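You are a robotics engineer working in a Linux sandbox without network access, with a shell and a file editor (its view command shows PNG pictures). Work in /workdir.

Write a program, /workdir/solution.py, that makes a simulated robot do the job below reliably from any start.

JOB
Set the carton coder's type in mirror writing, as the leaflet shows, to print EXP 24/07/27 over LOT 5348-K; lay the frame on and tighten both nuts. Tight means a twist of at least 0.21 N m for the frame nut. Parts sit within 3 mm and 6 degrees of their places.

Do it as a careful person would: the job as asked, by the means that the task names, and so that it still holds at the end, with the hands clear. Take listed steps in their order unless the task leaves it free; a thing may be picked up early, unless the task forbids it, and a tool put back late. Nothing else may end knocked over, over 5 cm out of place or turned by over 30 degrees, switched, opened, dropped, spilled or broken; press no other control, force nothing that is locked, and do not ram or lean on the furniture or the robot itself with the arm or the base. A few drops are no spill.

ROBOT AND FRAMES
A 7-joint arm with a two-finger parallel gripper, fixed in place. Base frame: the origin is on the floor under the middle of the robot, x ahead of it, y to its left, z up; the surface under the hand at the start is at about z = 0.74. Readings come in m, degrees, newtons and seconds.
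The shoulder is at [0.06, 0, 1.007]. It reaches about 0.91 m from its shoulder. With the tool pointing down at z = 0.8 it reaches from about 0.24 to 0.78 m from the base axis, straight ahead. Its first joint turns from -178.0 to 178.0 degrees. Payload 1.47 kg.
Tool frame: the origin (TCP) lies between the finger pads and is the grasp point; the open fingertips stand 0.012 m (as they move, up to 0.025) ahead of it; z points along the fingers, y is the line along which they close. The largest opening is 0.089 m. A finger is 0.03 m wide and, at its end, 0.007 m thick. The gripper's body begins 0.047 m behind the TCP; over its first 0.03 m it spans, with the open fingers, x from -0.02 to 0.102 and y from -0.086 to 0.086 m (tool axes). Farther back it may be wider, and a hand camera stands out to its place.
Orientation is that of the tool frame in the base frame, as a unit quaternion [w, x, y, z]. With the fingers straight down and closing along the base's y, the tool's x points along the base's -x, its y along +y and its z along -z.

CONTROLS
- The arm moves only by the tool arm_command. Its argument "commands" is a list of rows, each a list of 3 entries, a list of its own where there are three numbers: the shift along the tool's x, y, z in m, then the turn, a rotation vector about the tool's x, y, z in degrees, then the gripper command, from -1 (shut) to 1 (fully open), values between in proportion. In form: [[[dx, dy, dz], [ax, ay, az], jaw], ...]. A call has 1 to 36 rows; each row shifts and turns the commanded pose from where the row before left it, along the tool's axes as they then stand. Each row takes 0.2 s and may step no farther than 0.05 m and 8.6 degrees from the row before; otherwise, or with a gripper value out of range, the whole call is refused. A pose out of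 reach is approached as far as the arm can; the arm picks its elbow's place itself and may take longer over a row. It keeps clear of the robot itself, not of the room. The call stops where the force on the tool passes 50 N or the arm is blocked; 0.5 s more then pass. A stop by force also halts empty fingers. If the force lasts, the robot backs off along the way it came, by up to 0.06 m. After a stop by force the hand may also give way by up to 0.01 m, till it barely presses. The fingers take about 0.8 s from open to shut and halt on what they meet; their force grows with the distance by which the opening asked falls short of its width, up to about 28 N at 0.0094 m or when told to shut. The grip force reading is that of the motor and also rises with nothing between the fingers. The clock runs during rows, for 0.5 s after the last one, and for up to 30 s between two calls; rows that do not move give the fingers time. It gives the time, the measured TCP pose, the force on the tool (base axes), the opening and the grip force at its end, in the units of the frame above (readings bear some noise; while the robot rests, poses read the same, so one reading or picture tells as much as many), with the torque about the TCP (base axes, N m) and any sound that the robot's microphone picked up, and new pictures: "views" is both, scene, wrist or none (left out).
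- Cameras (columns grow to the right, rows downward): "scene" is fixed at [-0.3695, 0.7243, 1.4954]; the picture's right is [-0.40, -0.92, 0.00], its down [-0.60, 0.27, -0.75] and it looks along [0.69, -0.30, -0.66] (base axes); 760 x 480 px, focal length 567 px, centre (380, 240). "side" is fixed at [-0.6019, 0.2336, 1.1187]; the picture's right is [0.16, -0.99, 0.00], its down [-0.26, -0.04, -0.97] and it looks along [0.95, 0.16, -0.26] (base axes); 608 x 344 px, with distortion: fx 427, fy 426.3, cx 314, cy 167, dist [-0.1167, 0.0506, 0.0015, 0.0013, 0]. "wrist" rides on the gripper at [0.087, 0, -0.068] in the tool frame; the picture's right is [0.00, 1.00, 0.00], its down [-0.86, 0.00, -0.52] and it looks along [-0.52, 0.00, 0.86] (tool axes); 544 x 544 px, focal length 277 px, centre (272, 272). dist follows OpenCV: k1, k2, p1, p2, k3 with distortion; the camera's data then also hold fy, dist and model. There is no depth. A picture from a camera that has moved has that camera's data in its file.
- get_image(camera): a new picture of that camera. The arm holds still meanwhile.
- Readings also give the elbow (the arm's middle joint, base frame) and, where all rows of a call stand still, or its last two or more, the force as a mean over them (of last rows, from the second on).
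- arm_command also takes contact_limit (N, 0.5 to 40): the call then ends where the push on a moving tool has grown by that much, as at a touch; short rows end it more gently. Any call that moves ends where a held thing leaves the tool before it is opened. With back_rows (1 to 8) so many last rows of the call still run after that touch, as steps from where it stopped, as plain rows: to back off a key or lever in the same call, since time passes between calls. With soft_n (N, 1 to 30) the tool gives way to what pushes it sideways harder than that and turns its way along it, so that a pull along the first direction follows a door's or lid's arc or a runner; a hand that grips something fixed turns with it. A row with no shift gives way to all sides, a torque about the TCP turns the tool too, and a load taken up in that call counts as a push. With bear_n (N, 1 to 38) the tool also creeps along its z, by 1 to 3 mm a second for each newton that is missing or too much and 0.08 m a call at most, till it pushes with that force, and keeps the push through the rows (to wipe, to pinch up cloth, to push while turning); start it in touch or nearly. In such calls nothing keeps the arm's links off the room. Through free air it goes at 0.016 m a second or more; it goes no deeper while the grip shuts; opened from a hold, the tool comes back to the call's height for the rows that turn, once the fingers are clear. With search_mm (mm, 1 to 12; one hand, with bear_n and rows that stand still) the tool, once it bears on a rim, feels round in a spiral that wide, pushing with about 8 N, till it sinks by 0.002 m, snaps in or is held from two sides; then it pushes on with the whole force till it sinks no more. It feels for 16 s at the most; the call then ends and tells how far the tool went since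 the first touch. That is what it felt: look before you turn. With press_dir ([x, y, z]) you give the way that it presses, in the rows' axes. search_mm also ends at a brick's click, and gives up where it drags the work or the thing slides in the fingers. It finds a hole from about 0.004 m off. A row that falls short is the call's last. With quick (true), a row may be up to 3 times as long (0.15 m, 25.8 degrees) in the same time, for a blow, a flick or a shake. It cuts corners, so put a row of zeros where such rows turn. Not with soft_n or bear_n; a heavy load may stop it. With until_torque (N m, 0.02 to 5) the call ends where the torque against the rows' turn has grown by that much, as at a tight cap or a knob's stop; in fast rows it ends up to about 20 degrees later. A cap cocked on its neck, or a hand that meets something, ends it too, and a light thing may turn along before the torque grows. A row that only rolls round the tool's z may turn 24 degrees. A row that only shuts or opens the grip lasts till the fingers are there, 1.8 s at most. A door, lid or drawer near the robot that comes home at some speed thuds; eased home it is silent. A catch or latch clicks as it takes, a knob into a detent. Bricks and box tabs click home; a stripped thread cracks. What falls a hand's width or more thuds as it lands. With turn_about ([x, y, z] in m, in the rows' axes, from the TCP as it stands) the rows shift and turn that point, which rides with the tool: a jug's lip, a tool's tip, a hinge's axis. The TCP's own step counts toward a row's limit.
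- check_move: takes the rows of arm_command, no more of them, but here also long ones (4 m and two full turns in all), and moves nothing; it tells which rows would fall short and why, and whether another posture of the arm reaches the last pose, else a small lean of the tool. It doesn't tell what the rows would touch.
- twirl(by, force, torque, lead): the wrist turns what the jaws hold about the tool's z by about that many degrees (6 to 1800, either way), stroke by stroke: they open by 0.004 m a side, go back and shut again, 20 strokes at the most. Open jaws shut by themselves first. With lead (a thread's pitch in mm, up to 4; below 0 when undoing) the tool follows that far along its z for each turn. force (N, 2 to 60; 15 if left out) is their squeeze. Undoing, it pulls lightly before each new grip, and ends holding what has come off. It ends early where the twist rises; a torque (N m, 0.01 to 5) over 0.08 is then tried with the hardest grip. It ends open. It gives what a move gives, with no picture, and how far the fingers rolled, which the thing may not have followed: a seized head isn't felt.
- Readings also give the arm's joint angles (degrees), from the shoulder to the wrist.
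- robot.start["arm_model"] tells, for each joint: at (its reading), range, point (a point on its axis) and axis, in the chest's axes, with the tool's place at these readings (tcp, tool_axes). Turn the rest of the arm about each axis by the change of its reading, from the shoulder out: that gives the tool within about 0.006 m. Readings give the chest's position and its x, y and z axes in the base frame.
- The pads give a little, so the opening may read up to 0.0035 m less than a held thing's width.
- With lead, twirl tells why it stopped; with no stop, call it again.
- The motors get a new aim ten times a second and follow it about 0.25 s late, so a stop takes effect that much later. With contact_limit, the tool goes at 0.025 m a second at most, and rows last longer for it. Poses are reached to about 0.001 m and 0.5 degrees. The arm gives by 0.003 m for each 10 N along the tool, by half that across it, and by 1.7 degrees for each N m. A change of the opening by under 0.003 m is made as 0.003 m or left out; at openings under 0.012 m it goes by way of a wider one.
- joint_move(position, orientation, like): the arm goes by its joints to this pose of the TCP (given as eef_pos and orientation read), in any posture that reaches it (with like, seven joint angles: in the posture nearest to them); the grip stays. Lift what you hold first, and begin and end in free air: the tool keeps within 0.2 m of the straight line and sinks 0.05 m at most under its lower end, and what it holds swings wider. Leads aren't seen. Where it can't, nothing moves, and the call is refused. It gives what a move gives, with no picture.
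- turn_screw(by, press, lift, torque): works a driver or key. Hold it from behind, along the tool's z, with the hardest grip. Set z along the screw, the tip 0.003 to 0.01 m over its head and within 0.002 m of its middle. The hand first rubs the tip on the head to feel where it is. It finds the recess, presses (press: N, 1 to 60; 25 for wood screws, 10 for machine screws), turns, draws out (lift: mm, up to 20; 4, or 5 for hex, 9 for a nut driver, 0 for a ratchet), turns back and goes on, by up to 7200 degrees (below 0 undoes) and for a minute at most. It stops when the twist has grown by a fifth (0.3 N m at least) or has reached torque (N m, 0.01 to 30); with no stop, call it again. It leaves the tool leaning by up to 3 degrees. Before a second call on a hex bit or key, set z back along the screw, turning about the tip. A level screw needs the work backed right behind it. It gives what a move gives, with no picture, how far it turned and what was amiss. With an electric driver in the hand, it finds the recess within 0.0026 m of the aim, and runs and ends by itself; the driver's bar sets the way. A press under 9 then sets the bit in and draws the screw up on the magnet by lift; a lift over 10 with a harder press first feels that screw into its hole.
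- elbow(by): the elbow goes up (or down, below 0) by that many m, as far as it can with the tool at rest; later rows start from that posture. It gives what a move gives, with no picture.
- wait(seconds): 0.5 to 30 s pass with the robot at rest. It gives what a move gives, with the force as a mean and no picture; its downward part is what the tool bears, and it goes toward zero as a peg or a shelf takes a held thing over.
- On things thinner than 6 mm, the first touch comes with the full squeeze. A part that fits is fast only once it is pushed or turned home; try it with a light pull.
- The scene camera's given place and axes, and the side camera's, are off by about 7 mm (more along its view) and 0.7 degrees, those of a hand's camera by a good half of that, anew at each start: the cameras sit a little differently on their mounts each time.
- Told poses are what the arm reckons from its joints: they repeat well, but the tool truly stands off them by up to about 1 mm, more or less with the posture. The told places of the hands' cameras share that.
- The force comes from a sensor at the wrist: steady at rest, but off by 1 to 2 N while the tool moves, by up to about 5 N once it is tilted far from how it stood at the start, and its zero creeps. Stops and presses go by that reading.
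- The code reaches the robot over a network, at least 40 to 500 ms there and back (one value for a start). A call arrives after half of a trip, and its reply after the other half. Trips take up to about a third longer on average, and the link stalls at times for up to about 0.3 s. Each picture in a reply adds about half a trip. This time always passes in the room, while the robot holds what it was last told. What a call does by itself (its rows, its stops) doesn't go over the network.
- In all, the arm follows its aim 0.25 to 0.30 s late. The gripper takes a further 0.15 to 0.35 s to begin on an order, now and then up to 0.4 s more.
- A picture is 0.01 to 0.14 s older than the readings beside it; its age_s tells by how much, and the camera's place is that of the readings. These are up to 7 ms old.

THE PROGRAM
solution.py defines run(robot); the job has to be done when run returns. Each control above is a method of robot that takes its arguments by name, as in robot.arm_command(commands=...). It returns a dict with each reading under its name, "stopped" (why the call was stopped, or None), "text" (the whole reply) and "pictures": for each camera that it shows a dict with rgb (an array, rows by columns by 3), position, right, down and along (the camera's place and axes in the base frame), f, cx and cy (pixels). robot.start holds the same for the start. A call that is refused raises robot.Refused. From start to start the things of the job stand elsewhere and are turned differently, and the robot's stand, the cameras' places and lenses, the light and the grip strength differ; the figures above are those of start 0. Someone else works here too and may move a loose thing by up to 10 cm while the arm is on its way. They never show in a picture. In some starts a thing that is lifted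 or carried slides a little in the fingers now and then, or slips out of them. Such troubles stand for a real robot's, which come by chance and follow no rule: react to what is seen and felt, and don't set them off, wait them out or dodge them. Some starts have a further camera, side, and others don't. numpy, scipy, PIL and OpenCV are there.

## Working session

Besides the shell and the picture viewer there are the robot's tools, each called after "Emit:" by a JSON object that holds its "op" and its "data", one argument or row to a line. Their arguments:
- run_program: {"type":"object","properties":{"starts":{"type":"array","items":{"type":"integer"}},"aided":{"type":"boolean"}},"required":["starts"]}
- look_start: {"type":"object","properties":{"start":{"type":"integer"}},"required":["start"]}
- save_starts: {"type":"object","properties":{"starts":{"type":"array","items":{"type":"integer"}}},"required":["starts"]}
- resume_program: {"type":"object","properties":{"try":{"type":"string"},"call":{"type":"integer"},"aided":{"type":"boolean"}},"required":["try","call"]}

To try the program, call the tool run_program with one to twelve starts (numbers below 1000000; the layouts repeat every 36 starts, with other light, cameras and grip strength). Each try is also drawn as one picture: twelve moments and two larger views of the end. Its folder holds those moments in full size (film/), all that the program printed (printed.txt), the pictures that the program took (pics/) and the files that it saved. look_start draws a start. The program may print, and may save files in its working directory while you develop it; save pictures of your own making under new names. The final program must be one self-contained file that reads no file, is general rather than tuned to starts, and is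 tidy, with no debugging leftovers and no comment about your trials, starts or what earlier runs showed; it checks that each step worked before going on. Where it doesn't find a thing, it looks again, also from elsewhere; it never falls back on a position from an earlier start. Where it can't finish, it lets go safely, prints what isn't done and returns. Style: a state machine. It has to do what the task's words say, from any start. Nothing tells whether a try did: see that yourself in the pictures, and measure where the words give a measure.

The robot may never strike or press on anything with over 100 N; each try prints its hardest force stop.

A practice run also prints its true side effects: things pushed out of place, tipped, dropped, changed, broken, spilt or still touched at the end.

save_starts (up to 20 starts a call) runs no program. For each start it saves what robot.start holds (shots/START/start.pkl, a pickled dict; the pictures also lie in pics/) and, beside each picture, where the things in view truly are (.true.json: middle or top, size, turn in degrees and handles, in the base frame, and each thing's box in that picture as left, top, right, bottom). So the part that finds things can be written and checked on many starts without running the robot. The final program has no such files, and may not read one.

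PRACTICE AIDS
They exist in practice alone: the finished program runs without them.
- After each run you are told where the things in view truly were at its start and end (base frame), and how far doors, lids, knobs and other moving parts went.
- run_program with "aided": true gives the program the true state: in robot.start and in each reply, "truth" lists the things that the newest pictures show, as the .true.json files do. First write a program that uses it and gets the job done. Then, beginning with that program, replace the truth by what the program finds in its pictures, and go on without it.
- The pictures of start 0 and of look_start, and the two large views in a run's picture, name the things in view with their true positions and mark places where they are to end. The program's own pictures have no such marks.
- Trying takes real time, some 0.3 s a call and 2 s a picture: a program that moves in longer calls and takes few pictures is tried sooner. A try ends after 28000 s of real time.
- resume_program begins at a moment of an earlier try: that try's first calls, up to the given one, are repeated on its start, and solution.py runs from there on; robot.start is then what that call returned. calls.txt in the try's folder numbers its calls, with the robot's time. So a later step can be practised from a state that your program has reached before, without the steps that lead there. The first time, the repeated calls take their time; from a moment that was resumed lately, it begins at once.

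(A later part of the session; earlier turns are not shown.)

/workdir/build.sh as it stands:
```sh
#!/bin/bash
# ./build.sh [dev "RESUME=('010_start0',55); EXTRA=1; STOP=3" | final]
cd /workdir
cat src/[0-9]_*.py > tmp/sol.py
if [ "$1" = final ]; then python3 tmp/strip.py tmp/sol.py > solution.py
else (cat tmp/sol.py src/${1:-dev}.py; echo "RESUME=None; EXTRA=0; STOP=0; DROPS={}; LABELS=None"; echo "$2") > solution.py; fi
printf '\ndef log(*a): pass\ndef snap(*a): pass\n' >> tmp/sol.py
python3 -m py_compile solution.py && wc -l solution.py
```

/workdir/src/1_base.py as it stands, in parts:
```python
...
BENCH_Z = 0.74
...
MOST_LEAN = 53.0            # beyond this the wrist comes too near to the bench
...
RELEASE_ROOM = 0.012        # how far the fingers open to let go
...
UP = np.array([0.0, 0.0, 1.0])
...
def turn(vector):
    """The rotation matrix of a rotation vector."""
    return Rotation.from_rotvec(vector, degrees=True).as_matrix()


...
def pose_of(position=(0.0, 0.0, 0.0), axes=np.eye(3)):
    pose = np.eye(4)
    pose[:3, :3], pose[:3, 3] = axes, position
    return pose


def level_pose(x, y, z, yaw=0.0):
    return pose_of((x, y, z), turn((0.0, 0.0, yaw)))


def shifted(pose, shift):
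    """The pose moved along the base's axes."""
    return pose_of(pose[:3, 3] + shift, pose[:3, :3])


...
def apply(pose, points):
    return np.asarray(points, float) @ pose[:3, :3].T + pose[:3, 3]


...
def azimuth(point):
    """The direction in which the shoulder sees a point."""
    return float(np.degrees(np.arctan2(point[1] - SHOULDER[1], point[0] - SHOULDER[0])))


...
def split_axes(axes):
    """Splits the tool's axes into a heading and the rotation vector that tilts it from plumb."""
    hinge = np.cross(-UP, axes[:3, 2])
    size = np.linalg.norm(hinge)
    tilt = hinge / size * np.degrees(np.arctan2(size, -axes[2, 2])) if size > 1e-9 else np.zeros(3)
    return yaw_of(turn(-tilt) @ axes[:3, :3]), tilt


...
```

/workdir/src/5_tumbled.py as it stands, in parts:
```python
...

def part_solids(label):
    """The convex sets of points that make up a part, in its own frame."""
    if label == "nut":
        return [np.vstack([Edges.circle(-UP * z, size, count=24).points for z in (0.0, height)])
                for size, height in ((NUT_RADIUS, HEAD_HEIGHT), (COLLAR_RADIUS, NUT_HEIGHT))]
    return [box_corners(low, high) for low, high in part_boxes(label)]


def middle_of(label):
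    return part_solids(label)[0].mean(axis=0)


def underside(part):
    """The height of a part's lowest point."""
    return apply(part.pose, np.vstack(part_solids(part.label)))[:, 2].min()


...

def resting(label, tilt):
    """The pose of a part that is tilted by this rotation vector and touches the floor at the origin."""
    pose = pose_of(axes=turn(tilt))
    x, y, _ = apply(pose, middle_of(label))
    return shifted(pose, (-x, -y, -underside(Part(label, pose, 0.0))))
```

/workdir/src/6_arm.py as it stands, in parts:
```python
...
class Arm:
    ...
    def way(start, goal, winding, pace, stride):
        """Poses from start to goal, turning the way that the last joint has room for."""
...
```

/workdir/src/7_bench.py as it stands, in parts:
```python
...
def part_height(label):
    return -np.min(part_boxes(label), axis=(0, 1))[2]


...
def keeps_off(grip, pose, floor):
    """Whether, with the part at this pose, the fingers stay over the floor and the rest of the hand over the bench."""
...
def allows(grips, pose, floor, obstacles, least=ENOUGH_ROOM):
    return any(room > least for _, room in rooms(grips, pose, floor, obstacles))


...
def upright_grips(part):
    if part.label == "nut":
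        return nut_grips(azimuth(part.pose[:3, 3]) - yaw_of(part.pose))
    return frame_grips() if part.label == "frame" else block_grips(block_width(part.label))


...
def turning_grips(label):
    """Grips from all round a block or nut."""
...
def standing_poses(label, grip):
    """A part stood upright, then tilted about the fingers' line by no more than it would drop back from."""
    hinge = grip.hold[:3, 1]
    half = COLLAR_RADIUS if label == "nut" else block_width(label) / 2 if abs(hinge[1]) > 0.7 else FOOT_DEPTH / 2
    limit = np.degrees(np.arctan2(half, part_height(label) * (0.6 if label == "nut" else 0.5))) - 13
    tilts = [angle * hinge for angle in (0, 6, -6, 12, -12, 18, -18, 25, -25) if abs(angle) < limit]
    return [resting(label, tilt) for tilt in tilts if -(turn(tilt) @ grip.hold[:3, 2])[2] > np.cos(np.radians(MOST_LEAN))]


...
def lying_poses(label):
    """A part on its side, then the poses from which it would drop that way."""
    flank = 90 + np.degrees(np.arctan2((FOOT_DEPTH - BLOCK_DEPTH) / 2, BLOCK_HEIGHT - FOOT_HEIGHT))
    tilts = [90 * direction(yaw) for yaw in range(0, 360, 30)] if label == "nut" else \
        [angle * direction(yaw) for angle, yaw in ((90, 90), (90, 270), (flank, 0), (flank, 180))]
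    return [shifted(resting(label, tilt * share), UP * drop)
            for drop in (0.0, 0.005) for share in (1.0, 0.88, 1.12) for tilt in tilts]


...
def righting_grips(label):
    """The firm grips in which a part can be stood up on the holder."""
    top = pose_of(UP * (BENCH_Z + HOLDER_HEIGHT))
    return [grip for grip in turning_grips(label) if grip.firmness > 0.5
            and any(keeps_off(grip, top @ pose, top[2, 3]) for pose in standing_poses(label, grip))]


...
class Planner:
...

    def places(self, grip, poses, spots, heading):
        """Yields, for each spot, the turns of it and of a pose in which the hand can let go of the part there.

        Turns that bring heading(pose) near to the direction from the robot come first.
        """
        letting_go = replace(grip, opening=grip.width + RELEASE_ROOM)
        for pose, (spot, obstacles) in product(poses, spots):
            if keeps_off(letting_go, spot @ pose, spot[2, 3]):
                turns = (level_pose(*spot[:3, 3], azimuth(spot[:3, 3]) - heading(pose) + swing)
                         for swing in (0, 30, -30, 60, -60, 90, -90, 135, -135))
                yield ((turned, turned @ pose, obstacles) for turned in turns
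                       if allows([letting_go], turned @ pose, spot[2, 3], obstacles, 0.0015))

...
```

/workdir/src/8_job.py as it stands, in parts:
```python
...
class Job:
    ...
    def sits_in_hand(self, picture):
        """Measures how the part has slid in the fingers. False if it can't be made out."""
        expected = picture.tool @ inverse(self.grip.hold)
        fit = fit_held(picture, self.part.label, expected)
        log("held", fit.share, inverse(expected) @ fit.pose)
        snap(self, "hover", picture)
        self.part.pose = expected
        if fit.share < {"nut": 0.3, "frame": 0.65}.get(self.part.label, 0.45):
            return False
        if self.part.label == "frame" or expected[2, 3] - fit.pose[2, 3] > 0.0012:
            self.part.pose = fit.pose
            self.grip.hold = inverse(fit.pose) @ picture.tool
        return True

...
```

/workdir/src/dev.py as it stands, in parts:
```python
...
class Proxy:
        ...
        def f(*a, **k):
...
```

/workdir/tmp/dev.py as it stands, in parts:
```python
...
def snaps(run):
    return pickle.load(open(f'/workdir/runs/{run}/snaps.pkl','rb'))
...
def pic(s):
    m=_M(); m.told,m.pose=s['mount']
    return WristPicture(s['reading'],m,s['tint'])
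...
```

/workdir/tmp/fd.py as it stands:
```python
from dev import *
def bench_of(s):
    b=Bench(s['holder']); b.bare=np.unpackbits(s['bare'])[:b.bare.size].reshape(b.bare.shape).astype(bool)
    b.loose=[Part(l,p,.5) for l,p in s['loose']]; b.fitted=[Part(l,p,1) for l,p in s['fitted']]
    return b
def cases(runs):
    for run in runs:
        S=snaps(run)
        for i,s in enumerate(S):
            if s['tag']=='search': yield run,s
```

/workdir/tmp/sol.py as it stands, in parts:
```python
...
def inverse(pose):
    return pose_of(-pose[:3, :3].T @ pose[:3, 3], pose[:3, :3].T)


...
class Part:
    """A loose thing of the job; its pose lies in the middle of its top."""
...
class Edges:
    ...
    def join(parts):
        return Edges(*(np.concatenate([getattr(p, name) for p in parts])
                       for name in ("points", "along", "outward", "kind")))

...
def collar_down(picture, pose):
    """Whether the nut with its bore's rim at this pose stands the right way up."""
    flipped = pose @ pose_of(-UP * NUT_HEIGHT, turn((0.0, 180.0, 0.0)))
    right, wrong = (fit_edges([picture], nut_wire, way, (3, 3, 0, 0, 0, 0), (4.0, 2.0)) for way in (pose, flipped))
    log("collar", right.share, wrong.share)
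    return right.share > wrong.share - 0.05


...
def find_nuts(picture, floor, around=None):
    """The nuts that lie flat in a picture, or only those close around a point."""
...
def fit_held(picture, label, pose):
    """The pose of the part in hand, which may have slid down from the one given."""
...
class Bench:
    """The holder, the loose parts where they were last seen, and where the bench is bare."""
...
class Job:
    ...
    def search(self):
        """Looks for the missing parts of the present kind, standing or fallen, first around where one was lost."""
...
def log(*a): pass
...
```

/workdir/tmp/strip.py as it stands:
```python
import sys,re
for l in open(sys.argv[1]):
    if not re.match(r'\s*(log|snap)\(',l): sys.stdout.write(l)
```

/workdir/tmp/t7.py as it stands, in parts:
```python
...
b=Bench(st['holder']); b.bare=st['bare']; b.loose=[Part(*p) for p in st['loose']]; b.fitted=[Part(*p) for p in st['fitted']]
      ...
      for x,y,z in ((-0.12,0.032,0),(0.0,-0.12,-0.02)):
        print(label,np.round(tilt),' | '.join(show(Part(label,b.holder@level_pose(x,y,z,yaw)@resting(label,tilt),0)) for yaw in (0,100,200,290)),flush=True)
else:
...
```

```bash
cd /workdir; python3 - <<'E'
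p='src/5_tumbled.py'; s=open(p).read()
s=s.replace('def part_solids(label):','@cache\ndef part_solids(label):')
a=s.index('\n\ndef resting(')
s=s[:a]+'''

def resting(label, tilt, anchor):
    """The pose of a part that is tilted by this rotation vector and touches the floor, its anchor over the origin."""
    pose = pose_of(axes=turn(tilt))
    x, y, _ = apply(pose, anchor)
    return shifted(pose, (-x, -y, -underside(Part(label, pose, 0.0))))
'''
open(p,'w').write(s)
p='src/7_bench.py'; s=open(p).read()
s=s.replace('''    return [resting(label, tilt) for tilt in tilts if -(turn(tilt) @ grip.hold[:3, 2])[2] > np.cos(np.radians(MOST_LEAN))]
''','''    return [resting(label, tilt, -UP * part_height(label)) for tilt in tilts
            if -(turn(tilt) @ grip.hold[:3, 2])[2] > np.cos(np.radians(MOST_LEAN))]
''')
s=s.replace('''    """A part on its side, then the poses from which it would drop that way."""''','''    """Pairs of poses: one to let go of a part in, and the one on its side that it then drops into."""''')
s=s.replace('''    return [shifted(resting(label, tilt * share), UP * drop)
            for drop in (0.0, 0.005) for share in (1.0, 0.88, 1.12) for tilt in tilts]''','''    return [(shifted(resting(label, tilt * share, middle_of(label)), UP * drop), resting(label, tilt, middle_of(label)))
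            for drop in (0.0, 0.005) for share in (1.0, 0.88, 1.12) for tilt in tilts]''')
s=s.replace('''    """The firm grips in which a part can be stood up on the holder."""''','''    """The grips in which a part can be stood up on the holder."""''')
s=s.replace('''    return [grip for grip in turning_grips(label) if grip.firmness > 0.5
            and any(''','''    return [grip for grip in turning_grips(label)
            if any(''')
a=s.index('    def places(self, grip')
s=s[:a]+'''    def turns(self, grip, pose, spot, obstacles, heading):
        """Yields the turns of a spot at which the hand can let go of the part there, in this pose.

        Those come first that have this heading of the pose pointing away from the robot.
        """
        letting_go = replace(grip, opening=grip.width + RELEASE_ROOM)
        if keeps_off(letting_go, spot @ pose, spot[2, 3]):
            for swing in (0, 30, -30, 60, -60, 90, -90, 135, -135):
                turned = level_pose(*spot[:3, 3], azimuth(spot[:3, 3]) - heading + swing)
                if allows([letting_go], turned @ pose, spot[2, 3], obstacles, 0.0015):
                    yield turned

    def standing_places(self, grip):
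        """Yields poses to stand the part up in, such that a plumb hand can take it from there."""
        for pose, (spot, obstacles) in product(standing_poses(self.label, grip), self.spots):
            for turned in self.turns(grip, pose, spot, obstacles, split_axes(pose @ grip.hold)[0]):
                stood = Part(self.label, shifted(turned, UP * part_height(self.label)), 0.0)
                if allows([other for other in upright_grips(stood) if other.direct], stood.pose, spot[2, 3], obstacles):
                    yield turned @ pose
                    break

    def lying_places(self, grip):
        """Yields poses to lay the part down in, such that another grip can stand it up."""
        spots = [(spot, obstacles) for spot, obstacles in self.spots if spot[2, 3] < BENCH_Z + 0.01]
        for (pose, lying), (spot, obstacles) in product(lying_poses(self.label), spots):
            foot = np.degrees(np.arctan2(-lying[1, 2], -lying[0, 2]))
            for turned in self.turns(grip, pose, spot, obstacles, foot):
                if allows(righting_grips(self.label), turned @ lying, spot[2, 3], obstacles):
                    yield turned @ pose
                    break
'''
open(p,'w').write(s)
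E
./build.sh dev ""; cd tmp; sed -i 's/resting(label,tilt)/resting(label,tilt,middle_of(label))/' t7.py; (python3 t7.py > t7a.txt &) ; python3 t7.py real; cat t7a.txt | cut -c1-200
```

```text
2130 solution.py
/ 9060 2052 1.2382292747497559
EXP 10594 2674 1.6757256984710693
nut 14052 3144 2.0943455696105957
0 EXP tilt 91 z 16 r 0.41: w34 f1.0 -17>+50 t25 z20 2.1s
3 EXP tilt 91 z 17 r 0.41: w34 f1.0 -17>+50 t25 z20 2.1s
4 EXP tilt 99 z 20 r 0.43: w34 f1.0 -24>+50 t25 z20 1.7s
5 EXP tilt 99 z 20 r 0.43: w34 f1.0 -24>+50 t25 z20 1.6s
6 EXP tilt 100 z 20 r 0.46: w34 f1.0 -25>+50 t25 z20 1.5s
7 4 tilt 89 z 19 r 0.36: w18 f0.9 +1>+0 t90 z0 2.4s
8 0 tilt 91 z 19 r 0.56: w26 f0.8 -1>+0 t90 z0 2.1s
10 LOT tilt 97 z -1 r 0.56: w26 f0.5 -31>+42 t25 z20 3.2s
11 5 tilt 93 z 19 r 0.56: w26 f0.8 -3>+0 t90 z0 2.1s
12 3 tilt 93 z 19 r 0.56: w26 f0.8 -3>+0 t90 z0 2.0s
13 8 tilt 99 z 19 r 0.60: w15 f1.0 -24>+50 t25 z20 1.8s
14 8 tilt 99 z 19 r 0.56: w15 f1.0 -24>+50 t25 z20 1.4s
15 8 tilt 93 z 19 r 0.56: w26 f0.8 -3>+0 t90 z0 1.9s
16 blank tilt 100 z -0 r 0.48: w34 f0.9 -25>+50 t25 z20 1.8s
20 nut tilt 91 z 1 r 0.50: w27 f0.6 -31>+42 t18 z20 0.5s
21 EXP tilt 100 z 20 r 0.44: w34 f1.0 -25>+50 t25 z20 1.6s
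23 EXP tilt 99 z 20 r 0.43: w34 f1.0 -24>+50 t25 z20 1.6s
24 EXP tilt 99 z 20 r 0.43: w34 f1.0 -24>+50 t25 z20 1.7s
25 EXP tilt 100 z 20 r 0.43: w34 f1.0 -25>+50 t25 z20 1.7s
26 EXP tilt 99 z 20 r 0.43: w34 f1.0 -24>+50 t25 z20 1.6s
30 LOT tilt 90 z -0 r 0.33: w18 f1.0 -15>+50 t25 z20 3.2s
31 LOT tilt 99 z -1 r 0.35: w34 f1.0 +32>-42 t25 z20 0.8s
32 LOT tilt 99 z 19 r 0.43: w34 f1.0 -24>+50 t25 z20 1.6s
33 LOT tilt 99 z 20 r 0.43: w34 f1.0 -24>+50 t25 z20 1.6s
34 LOT tilt 99 z 19 r 0.43: w34 f1.0 -24>+50 t25 z20 1.6s
35 LOT tilt 100 z 19 r 0.43: w34 f1.0 -25>+50 t25 z20 1.6s
36 LOT tilt 99 z -0 r 0.34: w34 f1.0 -24>+50 t25 z20 1.1s
37 LOT tilt 100 z -0 r 0.30: w34 f1.0 -25>+50 t25 z20 1.1s
38 LOT tilt 99 z -1 r 0.34: w32 f1.0 -9>-9 t99 z0 2.7s
40 3 tilt 99 z -0 r 0.35: w15 f1.0 -25>+50 t25 z20 1.1s
41 3 tilt 99 z -1 r 0.35: w15 f1.0 -24>+50 t25 z20 1.1s
45 3 tilt 69 z -0 r 0.52: w18 f0.5 -9>+48 t12 z20 0.7s
51 8 tilt 0 z 20 r 0.44: direct
52 K tilt 90 z 20 r 0.45: w18 f0.9 -1>+0 t90 z0 2.1s
55 K tilt 100 z -1 r 0.40: w15 f1.0 +2>+2 t99 z0 1.3s
56 K tilt 87 z -1 r 0.39: w18 f0.4 +37>-46 t6 z20 0.8s
57 blank tilt 100 z -1 r 0.34: w34 f1.0 +40>-42 t18 z20 1.4s
58 blank tilt 11 z 0 r 0.36: w34 f1.0 -12>-22 t0 z20 2.3s
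60 EXP tilt 104 z 0 r 0.46: w32 f1.0 +28>-0 t90 z0 2.7s
61 EXP tilt 105 z -0 r 0.46: w32 f1.0 +28>-0 t90 z0 2.6s
62 EXP tilt 105 z -0 r 0.46: w32 f1.0 +28>-0 t90 z0 2.6s
65 0 tilt 1 z 4 r 0.36: w18 f1.0 +24>+24 t0 z20 0.1s
74 8 tilt 87 z 19 r 0.39: w18 f0.4 +42>-39 t6 z20 0.9s
78 EXP tilt 99 z -0 r 0.47: w32 f0.9 +11>+18 t99 z0 1.6s
79 0 tilt 91 z 20 r 0.35: w18 f0.4 +38>-41 t12 z20 1.0s
81 LOT tilt 98 z -0 r 0.47: w32 f0.9 +11>+18 t99 z0 2.0s
82 LOT tilt 96 z 0 r 0.47: w32 f0.9 +10>+18 t99 z0 2.2s
83 5 tilt 90 z 20 r 0.42: w32 f0.8 +1>-0 t90 z0 0.8s
85 8 tilt 102 z 4 r 0.51: w26 f1.0 -12>-3 t101 z0 0.5s
86 K tilt 91 z 20 r 0.42: w32 f0.8 +1>-0 t90 z0 0.7s
88 blank tilt 100 z 20 r 0.42: w34 f1.0 -25>+50 t25 z20 1.6s
89 blank tilt 100 z 20 r 0.38: w34 f1.0 -25>+50 t25 z20 1.4s
/ 9060 2052 1.231393575668335
EXP 10594 2674 1.6792490482330322
nut 14052 3144 2.0813021659851074
/ [ 0 90  0] w18 f0.4 +45>-39 t6 z20 0.9s | w18 f0.9 +0>+0 t90 z0 0.7s | w26 f0.8 +0>+0 t90 z0 0.8s | w26 f0.8 -0>-0 t90 z0 0.7s
/ [ 0 90  0] w18 f0.4 +37>-41 t12 z20 0.9s | w18 f0.9 +0>+0 t90 z0 0.7s | w18 f0.4 +37>-41 t12 z20 0.8s | w18 f0.4 +37>-41 t12 z20 0.7s
/ [99.  0.  0.] w15 f0.8 +32>-42 t25 z20 0.9s | w15 f1.0 -24>+50 t25 z20 1.4s | w15 f1.0 -2>-2 t99 z0 1.0s | w15 f1.0 -24>+50 t25 z20 1.3s
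/ [99.  0.  0.] w15 f1.0 +32>-42 t25 z20 0.9s | w15 f1.0 +32>-42 t25 z20 1.4s | w15 f1.0 -2>-2 t99 z0 1.0s | w15 f1.0 +32>-42 t25 z20 1.3s
/ [180   0   0] w26 f1.0 -30>+49 t101 z5 2.6s | w15 f1.0 -23>+46 t111 z5 3.0s | w26 f1.0 -30>+49 t101 z5 2.8s | w15 f1.0 -23>+46 t111 z5 3.0s
/ [180   0   0] w15 f1.0 -23>+46 t111 z5 2.9s | w15 f1.0 -23>+46 t111 z5 3.2s | w15 f1.0 +30>-39 t111 z5 3.0s | w15 f1.0 -23>+46 t111 z5 3.1s
EXP [ 0 90  0] w18 f1.0 +15>-50 t25 z20 3.2s | w26 f0.6 -15>+50 t25 z20 3.1s | w26 f0.7 -22>+42 t25 z20 3.0s | w26 f0.7 +30>-35 t25 z20 3.3s
EXP [ 0 90  0] w18 f1.0 +15>-50 t25 z20 3.3s | w18 f1.0 -15>+50 t25 z20 3.5s | w18 f1.0 +15>-50 t25 z20 3.3s | w18 f1.0 +15>-50 t25 z20 3.1s
EXP [99.  0.  0.] w34 f1.0 +32>-42 t25 z20 1.3s | w34 f0.8 +32>-42 t25 z20 1.7s | w34 f1.0 -2>-2 t99 z0 1.3s | w34 f1.0 -24>+50 t25 z20 1.5s
EXP [99.  0.  0.] w34 f1.0 +32>-42 t25 z20 1.2s | w34 f1.0 +32>-42 t25 z20 1.7s | w34 f1.0 -2>-2 t99 z0 1.4s | w34 f1.0 +32>-42 t25 z20 1.6s
EXP [180   0   0] w26 f1.0 -30>+49 t101 z0 2.6s | w34 f1.0 -23>+46 t111 z5 2.9s | w26 f1.0 -30>+49 t101 z0 2.9s | w34 f1.0 -23>+46 t111 z5 3.1s
EXP [180   0   0] w34 f1.0 -23>+46 t111 z5 2.9s | w34 f1.0 -23>+46 t111 z5 3.2s | w34 f1.0 +38>-31 t111 z0 2.9s | w34 f1.0 -23>+46 t111 z5 3.1s
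nut [ 0 90  0] w27 f1.0 +52>-20 t18 z20 1.1s | w27 f1.0 +0>+0 t90 z0 0.6s | w27 f0.5 +52>-20 t18 z20 1.1s | w27 f0.5 +52>-20 t18 z20 0.6s
nut [ 0 90  0] w27 f1.0 +52>-20 t18 z20 1.0s | w27 f1.0 +0>+0 t90 z0 0.6s | w27 f1.0 +52>-20 t18 z20 1.0s | w27 f1.0 +52>-20 t18 z20 0.6s
nut [180   0   0] w27 f0.6 +45>-34 t101 z5 1.6s | w27 f0.6 +45>-34 t101 z5 1.7s | w27 f0.6 +45>-34 t101 z5 1.7s | w27 f0.6 +45>-34 t101 z5 1.6s
nut [180   0   0] w27 f0.6 +45>-34 t101 z5 2.3s | w27 f0.6 +45>-34 t101 z5 2.3s | w27 f0.6 +45>-34 t101 z5 2.4s | w27 f0.6 +45>-34 t101 z5 2.3s
```

```bash
cd /workdir; cd tmp; cat dev.py; cat > t10.py <<'E'
from fd import *
import sol, glob
L=[]; sol.log=lambda *a: L.append(a)
def test(p,floor,tag):
    L.clear(); N=find_nuts(p,floor)
    return [(round(a[1],2),round(a[2],2)) for a in L if a[0]=='collar']
out=[]
for run in sorted(glob.glob('/workdir/runs/01[689]_start*')):
    try: S=snaps(run.split('/')[-1])
    except Exception as e: continue
    r=[]
    for s in S:
        if s['tag'] in('search','examine','missed') and 'wrist' in s['reading']['pictures']:
            try: b=bench_of(s)
            except Exception: b=Bench(s['holder'])
            for x in test(pic(s),b.floor,s): r.append((s['call'],)+x)
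    print(run[-12:],len(r),'min diff',sorted((round(a-b,2),c,a,b) for c,a,b in r)[:8],flush=True)
E
timeout 550 python3 t10.py
```

```text
import pickle,sys,time,glob
sys.path.insert(0,'/workdir/tmp')
from sol import *
def load(s,run='009'):
    return pickle.load(open(f'/workdir/runs/{run}_start{s}/log.pkl','rb'))
def u8(img,gain=170):
    img=np.clip(img*gain,0,255).astype(np.uint8)
    return img[...,::-1].copy() if img.ndim==3 else cv2.cvtColor(img,cv2.COLOR_GRAY2BGR)
def sheet(ims,cols,out,scale=1):
    ims=[cv2.resize(i,None,fx=scale,fy=scale,interpolation=cv2.INTER_AREA if scale<1 else cv2.INTER_CUBIC) if scale!=1 else i for i in ims]
    h=max(i.shape[0] for i in ims);w=max(i.shape[1] for i in ims)
    rows=(len(ims)+cols-1)//cols
    M=np.zeros((rows*h,cols*w,3),np.uint8)
    for k,i in enumerate(ims): M[k//cols*h:k//cols*h+i.shape[0],k%cols*w:k%cols*w+i.shape[1]]=i
    cv2.imwrite(out,M)
def dots(img,px,col,scale=1,r=1):
    for p in np.reshape(px,(-1,2)):
        q=(p+0.5)*scale-0.5
        if abs(q).max()<1e4: cv2.circle(img,(int(round(q[0]*16)),int(round(q[1]*16))),int(r*16),col,-1,cv2.LINE_AA,4)
def masked(p):
    im=u8(p.rgb); cs,_=cv2.findContours((p.clear<0.5).astype(np.uint8),cv2.RETR_LIST,cv2.CHAIN_APPROX_SIMPLE); cv2.drawContours(im,cs,-1,(0,0,255),1); return im
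def snaps(run):
    return pickle.load(open(f'/workdir/runs/{run}/snaps.pkl','rb'))
class _M: pass
def pic(s):
    m=_M(); m.told,m.pose=s['mount']
    return WristPicture(s['reading'],m,s['tint'])
def crop(im,c,h,w,k=1):
    return im[max(0,int((c[1]-h)*k)):int((c[1]+h)*k),max(0,int((c[0]-w)*k)):int((c[0]+w)*k)]
/016_start37 0 min diff []
/016_start38 0 min diff []
/016_start40 0 min diff []
/016_start41 0 min diff []
/016_start42 0 min diff []
/016_start44 0 min diff []
/016_start45 0 min diff []
/016_start46 0 min diff []
/016_start47 0 min diff []
/016_start48 0 min diff []
/016_start49 0 min diff []
/016_start51 0 min diff []
s/018_start0 2 min diff [(0.2, 117, 0.68, 0.48), (0.56, 25, 0.92, 0.36)]
/018_start14 0 min diff []
/018_start28 15 min diff [(0.27, 197, 0.83, 0.56), (0.32, 53, 0.9, 0.58), (0.34, 37, 0.94, 0.6), (0.35, 37, 0.89, 0.54), (0.36, 360, 0.85, 0.49), (0.38, 358, 0.94, 0.56), (0.39, 53, 0.96, 0.57), (0.43, 359, 0.96, 0.53)]
s/018_start3 16 min diff [(0.31, 26, 0.84, 0.53), (0.36, 53, 0.81, 0.45), (0.39, 27, 0.8, 0.41), (0.39, 36, 0.9, 0.51), (0.41, 30, 0.88, 0.47), (0.41, 32, 0.88, 0.47), (0.41, 52, 0.89, 0.48), (0.42, 35, 0.7, 0.28)]
s/019_start0 29 min diff [(-0.13, 224, 0.75, 0.88), (0.04, 226, 0.96, 0.92), (0.04, 228, 0.97, 0.93), (0.22, 268, 0.65, 0.43), (0.24, 263, 0.64, 0.4), (0.25, 253, 0.68, 0.43), (0.26, 258, 0.67, 0.41), (0.27, 176, 0.77, 0.5)]
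/019_start14 12 min diff [(0.18, 94, 0.87, 0.69), (0.23, 50, 0.91, 0.68), (0.24, 57, 0.88, 0.64), (0.27, 108, 0.89, 0.62), (0.36, 33, 0.91, 0.55), (0.39, 55, 0.7, 0.31), (0.41, 60, 0.97, 0.56), (0.49, 70, 0.87, 0.38)]
/019_start28 59 min diff [(0.18, 137, 0.87, 0.69), (0.26, 62, 0.94, 0.68), (0.26, 111, 0.94, 0.68), (0.27, 104, 0.74, 0.47), (0.28, 174, 0.89, 0.61), (0.28, 200, 0.85, 0.57), (0.29, 18, 0.94, 0.65), (0.3, 44, 0.94, 0.64)]
s/019_start3 105 min diff [(0.07, 153, 0.42, 0.35), (0.12, 70, 0.42, 0.3), (0.18, 211, 0.64, 0.46), (0.18, 341, 0.79, 0.61), (0.21, 220, 0.66, 0.45), (0.22, 375, 0.61, 0.39), (0.25, 394, 0.64, 0.39), (0.26, 229, 0.72, 0.46)]
```

```bash
cd /workdir; sed -i 's/return right.share > wrong.share - 0.05/return right.share > wrong.share + 0.1/' src/5_parts.py; ./build.sh dev "" ; cd tmp; cat > t11.py <<'E'
from fd import *
import sol, glob
for run in sorted(glob.glob('/workdir/runs/016_start*')):
    S=snaps(run.split('/')[-1]); r=[]
    for s in S:
        if s['tag']=='hover' and s['label']=='nut':
            p=pic(s); e=p.tool@inverse(s['hold']); f=fit_held(p,'nut',e); r.append('%.2f dz%.1f'%(f.share,(f.pose[2,3]-e[2,3])*1e3))
    print(run[-7:],r)
E
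python3 t11.py; cat ev.py
```

```text
2130 solution.py
start37 ['0.94 dz-0.2']
start38 ['1.00 dz-0.1', '0.69 dz0.1', '0.96 dz0.2', '1.00 dz-0.0']
start40 []
start41 ['1.00 dz-0.0']
start42 ['0.98 dz-0.3', '0.87 dz-0.1']
start44 ['0.81 dz-0.2']
start45 ['1.00 dz0.2', '1.00 dz-0.2']
start46 ['0.79 dz0.3', '1.00 dz0.1']
start47 ['1.00 dz0.2', '1.00 dz0.0']
start48 ['1.00 dz0.0', '1.00 dz-0.5']
start49 ['0.96 dz-0.2']
start51 ['1.00 dz-0.0', '0.92 dz0.1', '1.00 dz0.1']
import sys,re,glob
for f in sorted(glob.glob('/workdir/runs/%s_start*/log.txt'%sys.argv[1])):
    if len(sys.argv)>2 and f.split('start')[1].split('/')[0] not in sys.argv[2:]: continue
    out=[]; cur=''; n_felt=0; lo=dict(held=1,sits=1,holder=1); relays=0
    for l in open(f):
        w=l.split()
        if len(w)<2: continue
        if w[1]=='==':
            cur=w[3]; relays+=w[2]=='stand_aside'
            if w[2] in('search',): out.append(w[0]+w[2]+':'+cur)
        elif w[1]=='held':
            v=[float(x) for x in re.findall(r'-?\d+\.\d+',l)]
            if v[3]<-1.3 or v[0]<(0.35 if cur=='nut' else 0.55) or abs(v[4])>1.5: out.append('%sheld:%s %.2f z%.1f r%.1f'%(w[0],cur,v[0],v[3],v[4]))
        elif w[1]=='felt': n_felt+=1; g=float(w[2])*1e3; out+=['%sfelt:%s %.1f'%(w[0],cur,g)] if g>(7 if cur=='nut' else 1.5) else []
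        elif w[1]=='sits':
            if float(w[2])<0.7: out.append('%ssits:%s %.2f'%(w[0],cur,float(w[2])))
        elif w[1]=='holder': lo['holder']=min(lo['holder'],float(w[2]))
        elif w[1] in('LOST','GIVEUP','take','NOTE'): out.append(l.strip()[:60].split('|')[0])
        elif 'out of reach' in l or 'Traceback' in l: out.append(l.strip()[:90])
    print(f.split('/')[3],'felt',n_felt,'relays',relays,'holder %.2f'%lo['holder'],'|',' ; '.join(out))
```

```bash
cd /workdir; sed -i 's/        if fit.share < {"nut": 0.3, "frame": 0.65}.get(self.part.label, 0.45):/        if fit.share < (0.65 if self.part.label == "frame" else 0.45):/' src/8_job.py; ./build.sh dev "LABELS=['0','EXP','5','nut','LOT','8']; DROPS={l:1 for l in LABELS}"
```

```text
2130 solution.py
```

Emit:
{"op": "run_program", "data": {
  "starts": [0,3,14,28]
}}

```text
start 0: the program ran to its end; ended at 710 s after 291 calls; force stops 0; side effects: dc nut on the floor; picture: runs/024_start0/film.png
truly, at the start (base frame, m): expiry word type block middle [0.356, 0.256, 0.757], turned 60.0 degrees; figure two type block middle [0.626, 0.277, 0.761], turned -38.0 degrees; figure four type block middle [0.626, 0.36, 0.761], turned -38.0 degrees; slash type block middle [0.168, 0.649, 0.761], turned -59.0 degrees; figure nought type block middle [0.545, 0.172, 0.761], turned -38.0 degrees; figure seven type block middle [0.254, 0.76, 0.761], turned -59.0 degrees; slash type block middle [0.112, 0.614, 0.761], turned -59.0 degrees; figure two type block middle [0.224, 0.683, 0.761], turned -59.0 degrees; figure seven type block middle [0.666, 0.329, 0.761], turned -38.0 degrees; lot word type block middle [0.318, 0.381, 0.757], turned 167.0 degrees; figure five type block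 middle [0.505, 0.203, 0.761], turned -38.0 degrees; figure three type block middle [0.546, 0.255, 0.761], turned -38.0 degrees; figure four type block middle [0.281, 0.718, 0.761], turned -59.0 degrees; figure eight type block middle [0.198, 0.726, 0.761], turned -59.0 degrees; dash type block middle [0.085, 0.657, 0.761], turned -59.0 degrees; letter k type block middle [0.586, 0.307, 0.761], turned -38.0 degrees
truly, at the end (base frame, m): expiry word type block middle [0.451, 0.435, 0.769], turned -45.0 degrees; figure two type block middle [0.626, 0.277, 0.761], turned -38.0 degrees; figure four type block middle [0.627, 0.36, 0.761], turned -38.0 degrees; slash type block middle [0.168, 0.649, 0.761], turned -59.0 degrees; figure nought type block middle [0.39, 0.496, 0.769], turned -45.0 degrees; figure seven type block middle [0.254, 0.76, 0.761], turned -59.0 degrees; slash type block middle [0.112, 0.614, 0.761], turned -59.0 degrees; figure two type block middle [0.224, 0.683, 0.761], turned -59.0 degrees; figure seven type block middle [0.666, 0.329, 0.761], turned -38.0 degrees; lot word type block middle [0.408, 0.393, 0.769], turned -45.0 degrees; figure five type block middle [0.388, 0.413, 0.769], turned -45.0 degrees; figure three type block middle [0.546, 0.255, 0.761], turned -38.0 degrees; figure four type block middle [0.281, 0.718, 0.761], turned -59.0 degrees; figure eight type block middle [0.348, 0.453, 0.769], turned 135.0 degrees; dash type block middle [0.085, 0.657, 0.761], turned -59.0 degrees; letter k type block middle [0.586, 0.307, 0.761], turned -38.0 degrees
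left 0 real 596

start 3: the program ran to its end; ended at 751 s after 303 calls; force stops 0; side effects: none; picture: runs/024_start3/film.png
truly, at the start (base frame, m): expiry word type block middle [0.323, -0.064, 0.757], turned 120.0 degrees; figure two type block middle [0.215, -0.422, 0.761], turned -138.0 degrees; figure four type block middle [0.296, -0.437, 0.761], turned -138.0 degrees; slash type block middle [0.592, -0.003, 0.761], turned -139.0 degrees; figure nought type block middle [0.127, -0.324, 0.761], turned -138.0 degrees; figure seven type block middle [0.716, -0.071, 0.761], turned -139.0 degrees; slash type block middle [0.549, 0.047, 0.761], turned -139.0 degrees; figure two type block middle [0.635, -0.053, 0.761], turned -139.0 degrees; figure seven type block middle [0.259, -0.471, 0.761], turned -138.0 degrees; lot word type block middle [0.413, 0.003, 0.757], turned 121.0 degrees; figure five type block middle [0.164, -0.29, 0.761], turned -138.0 degrees; figure three type block middle [0.208, -0.339, 0.761], turned -138.0 degrees; figure four type block middle [0.678, -0.103, 0.761], turned -139.0 degrees; figure eight type block middle [0.673, -0.02, 0.761], turned -139.0 degrees; dash type block middle [0.587, 0.08, 0.761], turned -139.0 degrees; letter k type block middle [0.252, -0.388, 0.761], turned -138.0 degrees
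truly, at the end (base frame, m): expiry word type block middle [0.4, -0.273, 0.769], turned -135.0 degrees; figure two type block middle [0.215, -0.422, 0.761], turned -138.0 degrees; figure four type block middle [0.296, -0.437, 0.761], turned -138.0 degrees; slash type block middle [0.592, -0.003, 0.761], turned -139.0 degrees; figure nought type block middle [0.46, -0.213, 0.769], turned 45.0 degrees; figure seven type block middle [0.716, -0.071, 0.761], turned -139.0 degrees; slash type block middle [0.549, 0.047, 0.761], turned -139.0 degrees; figure two type block middle [0.635, -0.053, 0.761], turned -139.0 degrees; figure seven type block middle [0.259, -0.471, 0.761], turned -138.0 degrees; lot word type block middle [0.358, -0.231, 0.769], turned -135.0 degrees; figure five type block middle [0.378, -0.211, 0.769], turned -135.0 degrees; figure three type block middle [0.208, -0.339, 0.761], turned -138.0 degrees; figure four type block middle [0.678, -0.103, 0.761], turned -139.0 degrees; figure eight type block middle [0.418, -0.171, 0.769], turned 44.0 degrees; dash type block middle [0.587, 0.08, 0.761], turned -139.0 degrees; letter k type block middle [0.252, -0.388, 0.761], turned -138.0 degrees
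left 0 real 638

start 14: the program ran to its end; ended at 707 s after 281 calls; force stops 2, the hardest at 56 N; side effects: none; picture: runs/024_start14/film.png
truly, at the start (base frame, m): expiry word type block middle [0.308, 0.228, 0.757], turned -165.0 degrees; figure two type block middle [0.54, -0.162, 0.761], turned -97.0 degrees; figure four type block middle [0.611, -0.12, 0.761], turned -97.0 degrees; slash type block middle [0.418, 0.395, 0.761], turned -90.0 degrees; figure nought type block middle [0.409, -0.147, 0.761], turned -97.0 degrees; figure seven type block middle [0.55, 0.445, 0.761], turned -90.0 degrees; slash type block middle [0.352, 0.395, 0.761], turned -90.0 degrees; figure two type block middle [0.484, 0.395, 0.761], turned -90.0 degrees; figure seven type block middle [0.606, -0.17, 0.761], turned -97.0 degrees; lot word type block middle [0.483, 0.532, 0.757], turned 177.0 degrees; figure five type block middle [0.415, -0.097, 0.761], turned -97.0 degrees; figure three type block middle [0.48, -0.105, 0.761], turned -97.0 degrees; figure four type block middle [0.55, 0.395, 0.761], turned -90.0 degrees; figure eight type block middle [0.484, 0.445, 0.761], turned -90.0 degrees; dash type block middle [0.352, 0.445, 0.761], turned -90.0 degrees; letter k type block middle [0.546, -0.112, 0.761], turned -97.0 degrees
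truly, at the end (base frame, m): expiry word type block middle [0.476, 0.09, 0.769], turned -90.0 degrees; figure two type block middle [0.54, -0.162, 0.761], turned -97.0 degrees; figure four type block middle [0.611, -0.12, 0.761], turned -97.0 degrees; slash type block middle [0.419, 0.395, 0.761], turned -90.0 degrees; figure nought type block middle [0.476, 0.175, 0.769], turned -90.0 degrees; figure seven type block middle [0.551, 0.444, 0.761], turned -90.0 degrees; slash type block middle [0.353, 0.395, 0.761], turned -90.0 degrees; figure two type block middle [0.486, 0.398, 0.761], turned -87.0 degrees; figure seven type block middle [0.606, -0.17, 0.761], turned -97.0 degrees; lot word type block middle [0.416, 0.09, 0.769], turned -90.0 degrees; figure five type block middle [0.416, 0.118, 0.769], turned -90.0 degrees; figure three type block middle [0.48, -0.105, 0.761], turned -97.0 degrees; figure four type block middle [0.551, 0.394, 0.761], turned -90.0 degrees; figure eight type block middle [0.416, 0.175, 0.769], turned 90.0 degrees; dash type block middle [0.353, 0.445, 0.761], turned -90.0 degrees; letter k type block middle [0.546, -0.112, 0.761], turned -97.0 degrees
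left 0 real 590

start 28: the program ran to its end; ended at 543 s after 217 calls; force stops 0; side effects: none; picture: runs/024_start28/film.png
truly, at the start (base frame, m): expiry word type block middle [0.268, -0.063, 0.757], turned 27.0 degrees; figure two type block middle [0.515, -0.244, 0.761], turned -92.0 degrees; figure four type block middle [0.582, -0.197, 0.761], turned -92.0 degrees; slash type block middle [0.458, 0.311, 0.761], turned -80.0 degrees; figure nought type block middle [0.383, -0.24, 0.761], turned -92.0 degrees; figure seven type block middle [0.579, 0.383, 0.761], turned -80.0 degrees; slash type block middle [0.393, 0.299, 0.761], turned -80.0 degrees; figure two type block middle [0.523, 0.322, 0.761], turned -80.0 degrees; figure seven type block middle [0.581, -0.247, 0.761], turned -92.0 degrees; lot word type block middle [0.288, 0.316, 0.757], turned 152.0 degrees; figure five type block middle [0.385, -0.19, 0.761], turned -92.0 degrees; figure three type block middle [0.451, -0.192, 0.761], turned -92.0 degrees; figure four type block middle [0.588, 0.334, 0.761], turned -80.0 degrees; figure eight type block middle [0.514, 0.372, 0.761], turned -80.0 degrees; dash type block middle [0.384, 0.348, 0.761], turned -80.0 degrees; letter k type block middle [0.516, -0.194, 0.761], turned -92.0 degrees
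truly, at the end (base frame, m): expiry word type block middle [0.477, -0.01, 0.769], turned -90.0 degrees; figure two type block middle [0.515, -0.244, 0.761], turned -92.0 degrees; figure four type block middle [0.582, -0.197, 0.761], turned -92.0 degrees; slash type block middle [0.458, 0.311, 0.761], turned -80.0 degrees; figure nought type block middle [0.477, 0.075, 0.769], turned -90.0 degrees; figure seven type block middle [0.579, 0.383, 0.761], turned -80.0 degrees; slash type block middle [0.393, 0.299, 0.761], turned -80.0 degrees; figure two type block middle [0.523, 0.322, 0.761], turned -80.0 degrees; figure seven type block middle [0.581, -0.247, 0.761], turned -92.0 degrees; lot word type block middle [0.25, 0.012, 0.757], turned 125.0 degrees; figure five type block middle [0.416, 0.018, 0.769], turned -90.0 degrees; figure three type block middle [0.451, -0.192, 0.761], turned -92.0 degrees; figure four type block middle [0.588, 0.334, 0.761], turned -80.0 degrees; figure eight type block middle [0.514, 0.372, 0.761], turned -80.0 degrees; dash type block middle [0.384, 0.348, 0.761], turned -80.0 degrees; letter k type block middle [0.516, -0.194, 0.761], turned -92.0 degrees
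Not finished: the part 'LOT' wasn't found. Not in place: LOT, 8
left 2 real 453
```

```bash
cd /workdir; cat > tmp/rec.py <<'E'
import sys,re,glob
# recovery digest
for f in sorted(glob.glob('/workdir/runs/%s_start*/log.txt'%sys.argv[1])):
    if len(sys.argv)>2 and f.split('start')[1].split('/')[0] not in sys.argv[2:]: continue
    print(f.split('/')[3]); out=[]
    for l in open(f):
        w=l.split()
        if len(w)<2: continue
        if w[1]=='NOTE' and w[2]=='drop': print(' ',' '.join(out)); out=[w[0]+'DROP '+w[3]]
        elif w[1]=='fallen':
            v=[float(x) for x in re.findall(r'-?\d+\.\d+',l)]
            from scipy.spatial.transform import Rotation as R; import numpy as np
            out.append('fit(t%.0f z%.0f s%.2f)'%(np.degrees(np.arccos(R.from_rotvec(v[3:6],degrees=True).as_matrix()[2,2])),v[2]-740,v[6]))
        elif w[1]=='approach': out.append(re.search(r'grip\(.*?\)',l).group(0).replace('grip','g').replace('relay ',''))
        elif w[1]=='?': out.append('?')
        elif w[1]=='NOTE': out.append(w[0]+w[2])
        elif w[1]=='LOST': out.append('L')
        elif w[1]=='GIVEUP': out.append(w[0]+'GIVEUP')
        elif w[1]=='place': out.append(w[0]+('put' if w[2]!='None' else 'PUTNONE'))
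        elif w[1]=='+' and ('reach' in l or 'force' in l or 'blocked' in l): out.append(w[0]+'!'+l.split('+',1)[1].strip()[12:70])
    print(' ',' '.join(out))
E
python3 tmp/rec.py 024
```

```text
024_start0
  g(h180 l0 z8 o38 D)
  [24]DROP 0 L fit(t89 z28 s0.94) g(h180 l45 z-2 o29 w18 f0.42) [42]put L g(h180 l0 z8 o38 D) g(h0 l0 z8 o38 D)
  [62]DROP EXP L fit(t53 z52 s0.87) g(h0 l53 z6 o29 w18 f1.00) [79]put [81]unwind [82]unwind [83]unwind g(h0 l0 z8 o38 D) g(h180 l0 z8 o38 D)
  [103]DROP 5 L fit(t91 z6 s0.76) g(h180 l53 z0 o29 w18 f0.42) [111]miss L fit(t91 z7 s0.81) g(h180 l53 z0 o29 w18 f0.42) [132]put L g(h180 l0 z14 o30 D) g(h72 l0 z12 o42 D)
  [152]DROP nut L g(h-127 l34 z16 o42 w27 f1.00) L fit(t2 z16 s0.69) g(h0 l0 z11 o38 w27 f1.00) [171]put g(h0 l0 z12 o42 D) [182]nut g(h180 l0 z8 o38 D)
  [190]DROP LOT L fit(t100 z24 s0.76) g(h-90 l75 z-14 o45 w34 f0.52) [206]put L [208]unwind [209]unwind [210]unwind g(h180 l0 z14 o30 D) g(h90 l24 z6 o33 w15 f1.00) [235]put g(h180 l0 z8 o38 D)
  [243]DROP 8 L fit(t125 z8 s0.82) g(h90 l90 z-21 o26 w15 f0.58) [261]put L fit(t100 z9 s0.83) g(h90 l68 z-13 o26 w15 f1.00) [277]put L g(h180 l0 z14 o30 D)
024_start14
  g(h180 l0 z8 o38 D)
  [24]DROP 0 L fit(t98 z9 s0.79) g(h180 l98 z-4 o29 w18 f0.90) [33]miss L fit(t98 z9 s0.77) g(h180 l90 z-2 o29 w18 f0.68) [56]put L fit(t90 z8 s0.79) g(h0 l53 z0 o29 w18 f0.42) [72]put L [75]unwind [76]unwind [77]unwind g(h180 l0 z8 o38 D) [91]unwind [92]unwind [93]unwind g(h180 l0 z8 o38 D)
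  [101]DROP EXP L g(h180 l0 z8 o38 D) g(h180 l0 z8 o38 D)
  [121]DROP 5 L fit(t70 z29 s0.78) g(h0 l60 z6 o29 w18 f0.45) [139]put L g(h180 l0 z8 o38 D) g(h-33 l0 z12 o42 D)
  [161]DROP nut L g(h57 l0 z12 o42 D) [175]nut g(h180 l0 z8 o38 D)
  [183]DROP LOT L fit(t99 z9 s0.86) g(h-90 l75 z-11 o45 w34 f1.00) [199]put L g(h180 l0 z8 o38 D) g(h180 l0 z8 o38 D)
  [222]DROP 8 L fit(t99 z13 s0.86) g(h90 l75 z4 o26 w15 f0.46) [230]miss L fit(t99 z13 s0.85) g(h172 l90 z-16 o43 w32 f0.42) [241]miss L fit(t99 z13 s0.86) g(h-90 l75 z4 o26 w15 f0.46) [262]put L [264]unwind [265]!tops so far: 1, the hardest at 50 N / stopped: the force o [265]unwind [266]!tops so far: 2, the hardest at 56 N / stopped: the force o [266]unwind g(h180 l0 z8 o38 D)
024_start28
  [10]unwind [11]unwind [12]unwind [15]unwind [16]unwind [17]unwind [20]unwind [21]unwind [22]unwind [25]unwind [26]unwind [27]unwind g(h180 l0 z8 o38 D)
  [40]DROP 0 L fit(t76 z31 s0.84) g(h0 l53 z0 o29 w18 f0.42) [52]PUTNONE L fit(t59 z22 s0.86) g(h180 l30 z1 o29 w18 f0.63) [69]put g(h180 l0 z8 o38 D) g(h180 l12 z7 o36 w18 f1.00) [95]put g(h180 l0 z8 o38 D)
  [103]DROP EXP L g(h90 l0 z7 o52 w34 f1.00) [116]put g(h180 l0 z8 o38 D) g(h180 l0 z8 o38 D)
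  [135]DROP 5 L fit(t89 z8 s0.78) g(h0 l53 z0 o29 w18 f0.42) [154]put L fit(t0 z51 s0.74) g(h0 l0 z8 o38 D) g(h180 l0 z8 o38 D) g(h30 l0 z12 o42 D)
  [180]DROP nut L g(h-6 l0 z12 o42 D) [195]nut g(h180 l0 z8 o38 D)
  [203]DROP LOT L fit(t148 z-19 s0.31) fit(t52 z17 s0.23) fit(t128 z-8 s0.40) [216]GIVEUP
024_start3
  g(h180 l0 z8 o38 D)
  [24]DROP 0 L fit(t90 z29 s0.81) g(h90 l68 z-7 o26 w15 f1.00) [40]put L fit(t1 z52 s0.82) g(h180 l0 z14 o30 D) g(h180 l0 z8 o38 D)
  [64]DROP EXP L g(h180 l0 z8 o38 D) g(h180 l0 z8 o38 D)
  [85]DROP 5 L fit(t99 z8 s0.91) g(h-90 l75 z-15 o26 w15 f1.00) [102]put L [104]unwind [105]unwind [106]unwind fit(t1 z52 s0.90) g(h-90 l0 z-3 o26 w15 f1.00) [122]put g(h180 l0 z14 o30 D) g(h180 l0 z8 o38 D) [136]unwind [137]unwind [138]unwind g(h-18 l0 z12 o42 D)
  [146]DROP nut L [148]unwind [149]unwind [150]unwind g(h-74 l0 z12 o42 D) [163]nut [165]unwind [166]unwind [167]unwind g(h180 l0 z8 o38 D)
  [175]DROP LOT L [177]unwind [178]unwind [179]unwind fit(t100 z13 s0.32) fit(t89 z18 s0.72) g(h0 l75 z9 o29 w18 f0.44) [198]put L [200]unwind [201]unwind [202]unwind g(h0 l0 z8 o38 D) g(h180 l0 z8 o38 D)
  [222]DROP 8 L fit(t89 z28 s0.70) g(h0 l45 z-2 o29 w18 f0.42) [230]miss L fit(t89 z28 s0.71) g(h180 l45 z-2 o29 w18 f0.42) [241]miss L fit(t89 z28 s0.73) g(h180 l38 z1 o29 w18 f0.45) [263]put L fit(t1 z52 s0.74) g(h-90 l0 z1 o26 w15 f1.00) [271]miss L fit(t1 z52 s0.75) g(h-90 l0 z1 o26 w15 f1.00) [290]put g(h180 l0 z14 o30 D)
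```

```bash
cd /workdir; grep -E "^\[(25[0-9]|26[0-7])\]" runs/024_start14/log.txt | cut -c1-260; echo; grep -E "^\[([0-9]|1[0-9]|2[0-7])\]" runs/024_start28/log.txt | cut -c1-220; sed -n 1,12p runs/024_start28/calls.txt | cut -c1-250
```

```text
[251] refit 0.7463 50
[251] approach 8<461.4 380.0 752.8|78.59 -73.26 -63.62> t0.00 8<461.3 380.3 752.5|78.57 -73.16 -63.12> t0.00 grip(h-90 l75 z4 o26 relay w15 f0.46) <384.8 -318.4 774.5|23.66 9.94 44.83> [45.9, 18.1, -0.1, 125.2, -42.9, 22.8, -99.2]
[251] == take 8 clock 638 real 540
[254] shut 0.0151 0.0152 <-0.1 -0.1 0.2|0.15 -0.05 -0.04>
[256] == stand_aside 8 clock 646 real 547
[260] lowered -0.0007 True [  0.   -0.9 -32.4]
[262] place <384.8 -318.4 774.5|23.66 9.94 44.83> grip(h-90 l75 z4 o26 relay w15 f0.46) [35.8, -33.5, -91.5, 152.4, -150.5, 26.7, 120.5]
[262] LOST <384.8 -318.4 774.5|23.66 9.94 44.83>
[262] == search 8 clock 664 real 562
[264] NOTE unwind [38.5, -0.4, -83.1, 105.2, -147.1, 0.0, 116.4] 667.9000
[265]   + joint_move stops so far: 1, the hardest at 50 N / stopped: the force on the tool passed its limit at 50 N (the readings are from after the stop); the commanded pose is now the measured one
[265] NOTE unwind [15.5, -0.8, -58.8, 105.1, -38.8, 1.3, 30.9] 671.0000
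[266]   + joint_move stops so far: 2, the hardest at 56 N / stopped: the force on the tool passed its limit at 56 N (the readings are from after the stop); the commanded pose is now the measured one
[266] NOTE unwind [16.1, -2.3, -55.4, 107.1, -34.6, 24.4, 27.8] 672.7000
[267]   + arm_command stops so far: 2, the hardest at 56 N
[267] == choose 8 clock 676 real 568
[267] == approach 8 clock 676 real 568

[0] == find_holder 0 clock 0 real 0
[6] cal 0.9271 1539 <445.9 65.2 760.0|-0.07 0.02 -89.87> <1.9 -1.2 -2.6|-0.34 0.36 -0.04>
[6] == survey 0 clock 20 real 16
[7] collar 0.8718 0.6489
[7] collar 0.8750 0.4250
[10] NOTE unwind [-52.3, 0.0, 112.6, 104.8, 36.4, 0.3, -26.9] 31.8000
[11] NOTE unwind [-49.2, 0.2, 109.7, 105.0, -0.1, 0.2, 0.0] 35.1000
[12] NOTE unwind [-40.1, 0.7, 100.6, 115.3, -0.6, 64.6, 0.5] 38.2000
[15] NOTE unwind [-78.4, 0.1, 124.4, 105.1, 48.0, 0.2, -32.8] 44.9000
[16] NOTE unwind [-76.5, 0.2, 122.7, 105.2, 0.2, -0.2, -0.2] 48.3000
[17] NOTE unwind [-66.6, 0.6, 113.1, 115.4, -0.8, 64.6, 0.6] 51.7000
[20] NOTE unwind [-75.7, 0.3, 112.8, 104.9, 14.3, 0.3, -10.5] 57.8000
[21] NOTE unwind [-75.1, 0.1, 111.9, 104.8, -2.2, 0.5, 2.2] 61.0000
[22] NOTE unwind [-64.9, 0.2, 101.9, 115.2, 0.0, 64.8, 0.0] 64.2000
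[25] NOTE unwind [-101.4, 0.1, 108.7, 104.8, -39.8, 0.2, 29.0] 71.3000
[26] NOTE unwind [-99.6, 0.0, 107.2, 104.9, 1.9, 0.1, -1.9] 74.5000
[27] NOTE unwind [-87.7, 0.9, 95.5, 115.1, -1.3, 64.9, 1.0] 77.8000
1 4.2 s joint_move
2 5.4 s arm_command
3 10.0 s arm_command
4 14.0 s arm_command
5 18.0 s arm_command
6 20.2 s arm_command
7 24.1 s arm_command
8 27.5 s arm_command
9 30.1 s arm_command
10 31.8 s joint_move
11 35.1 s joint_move
12 38.2 s joint_move
```

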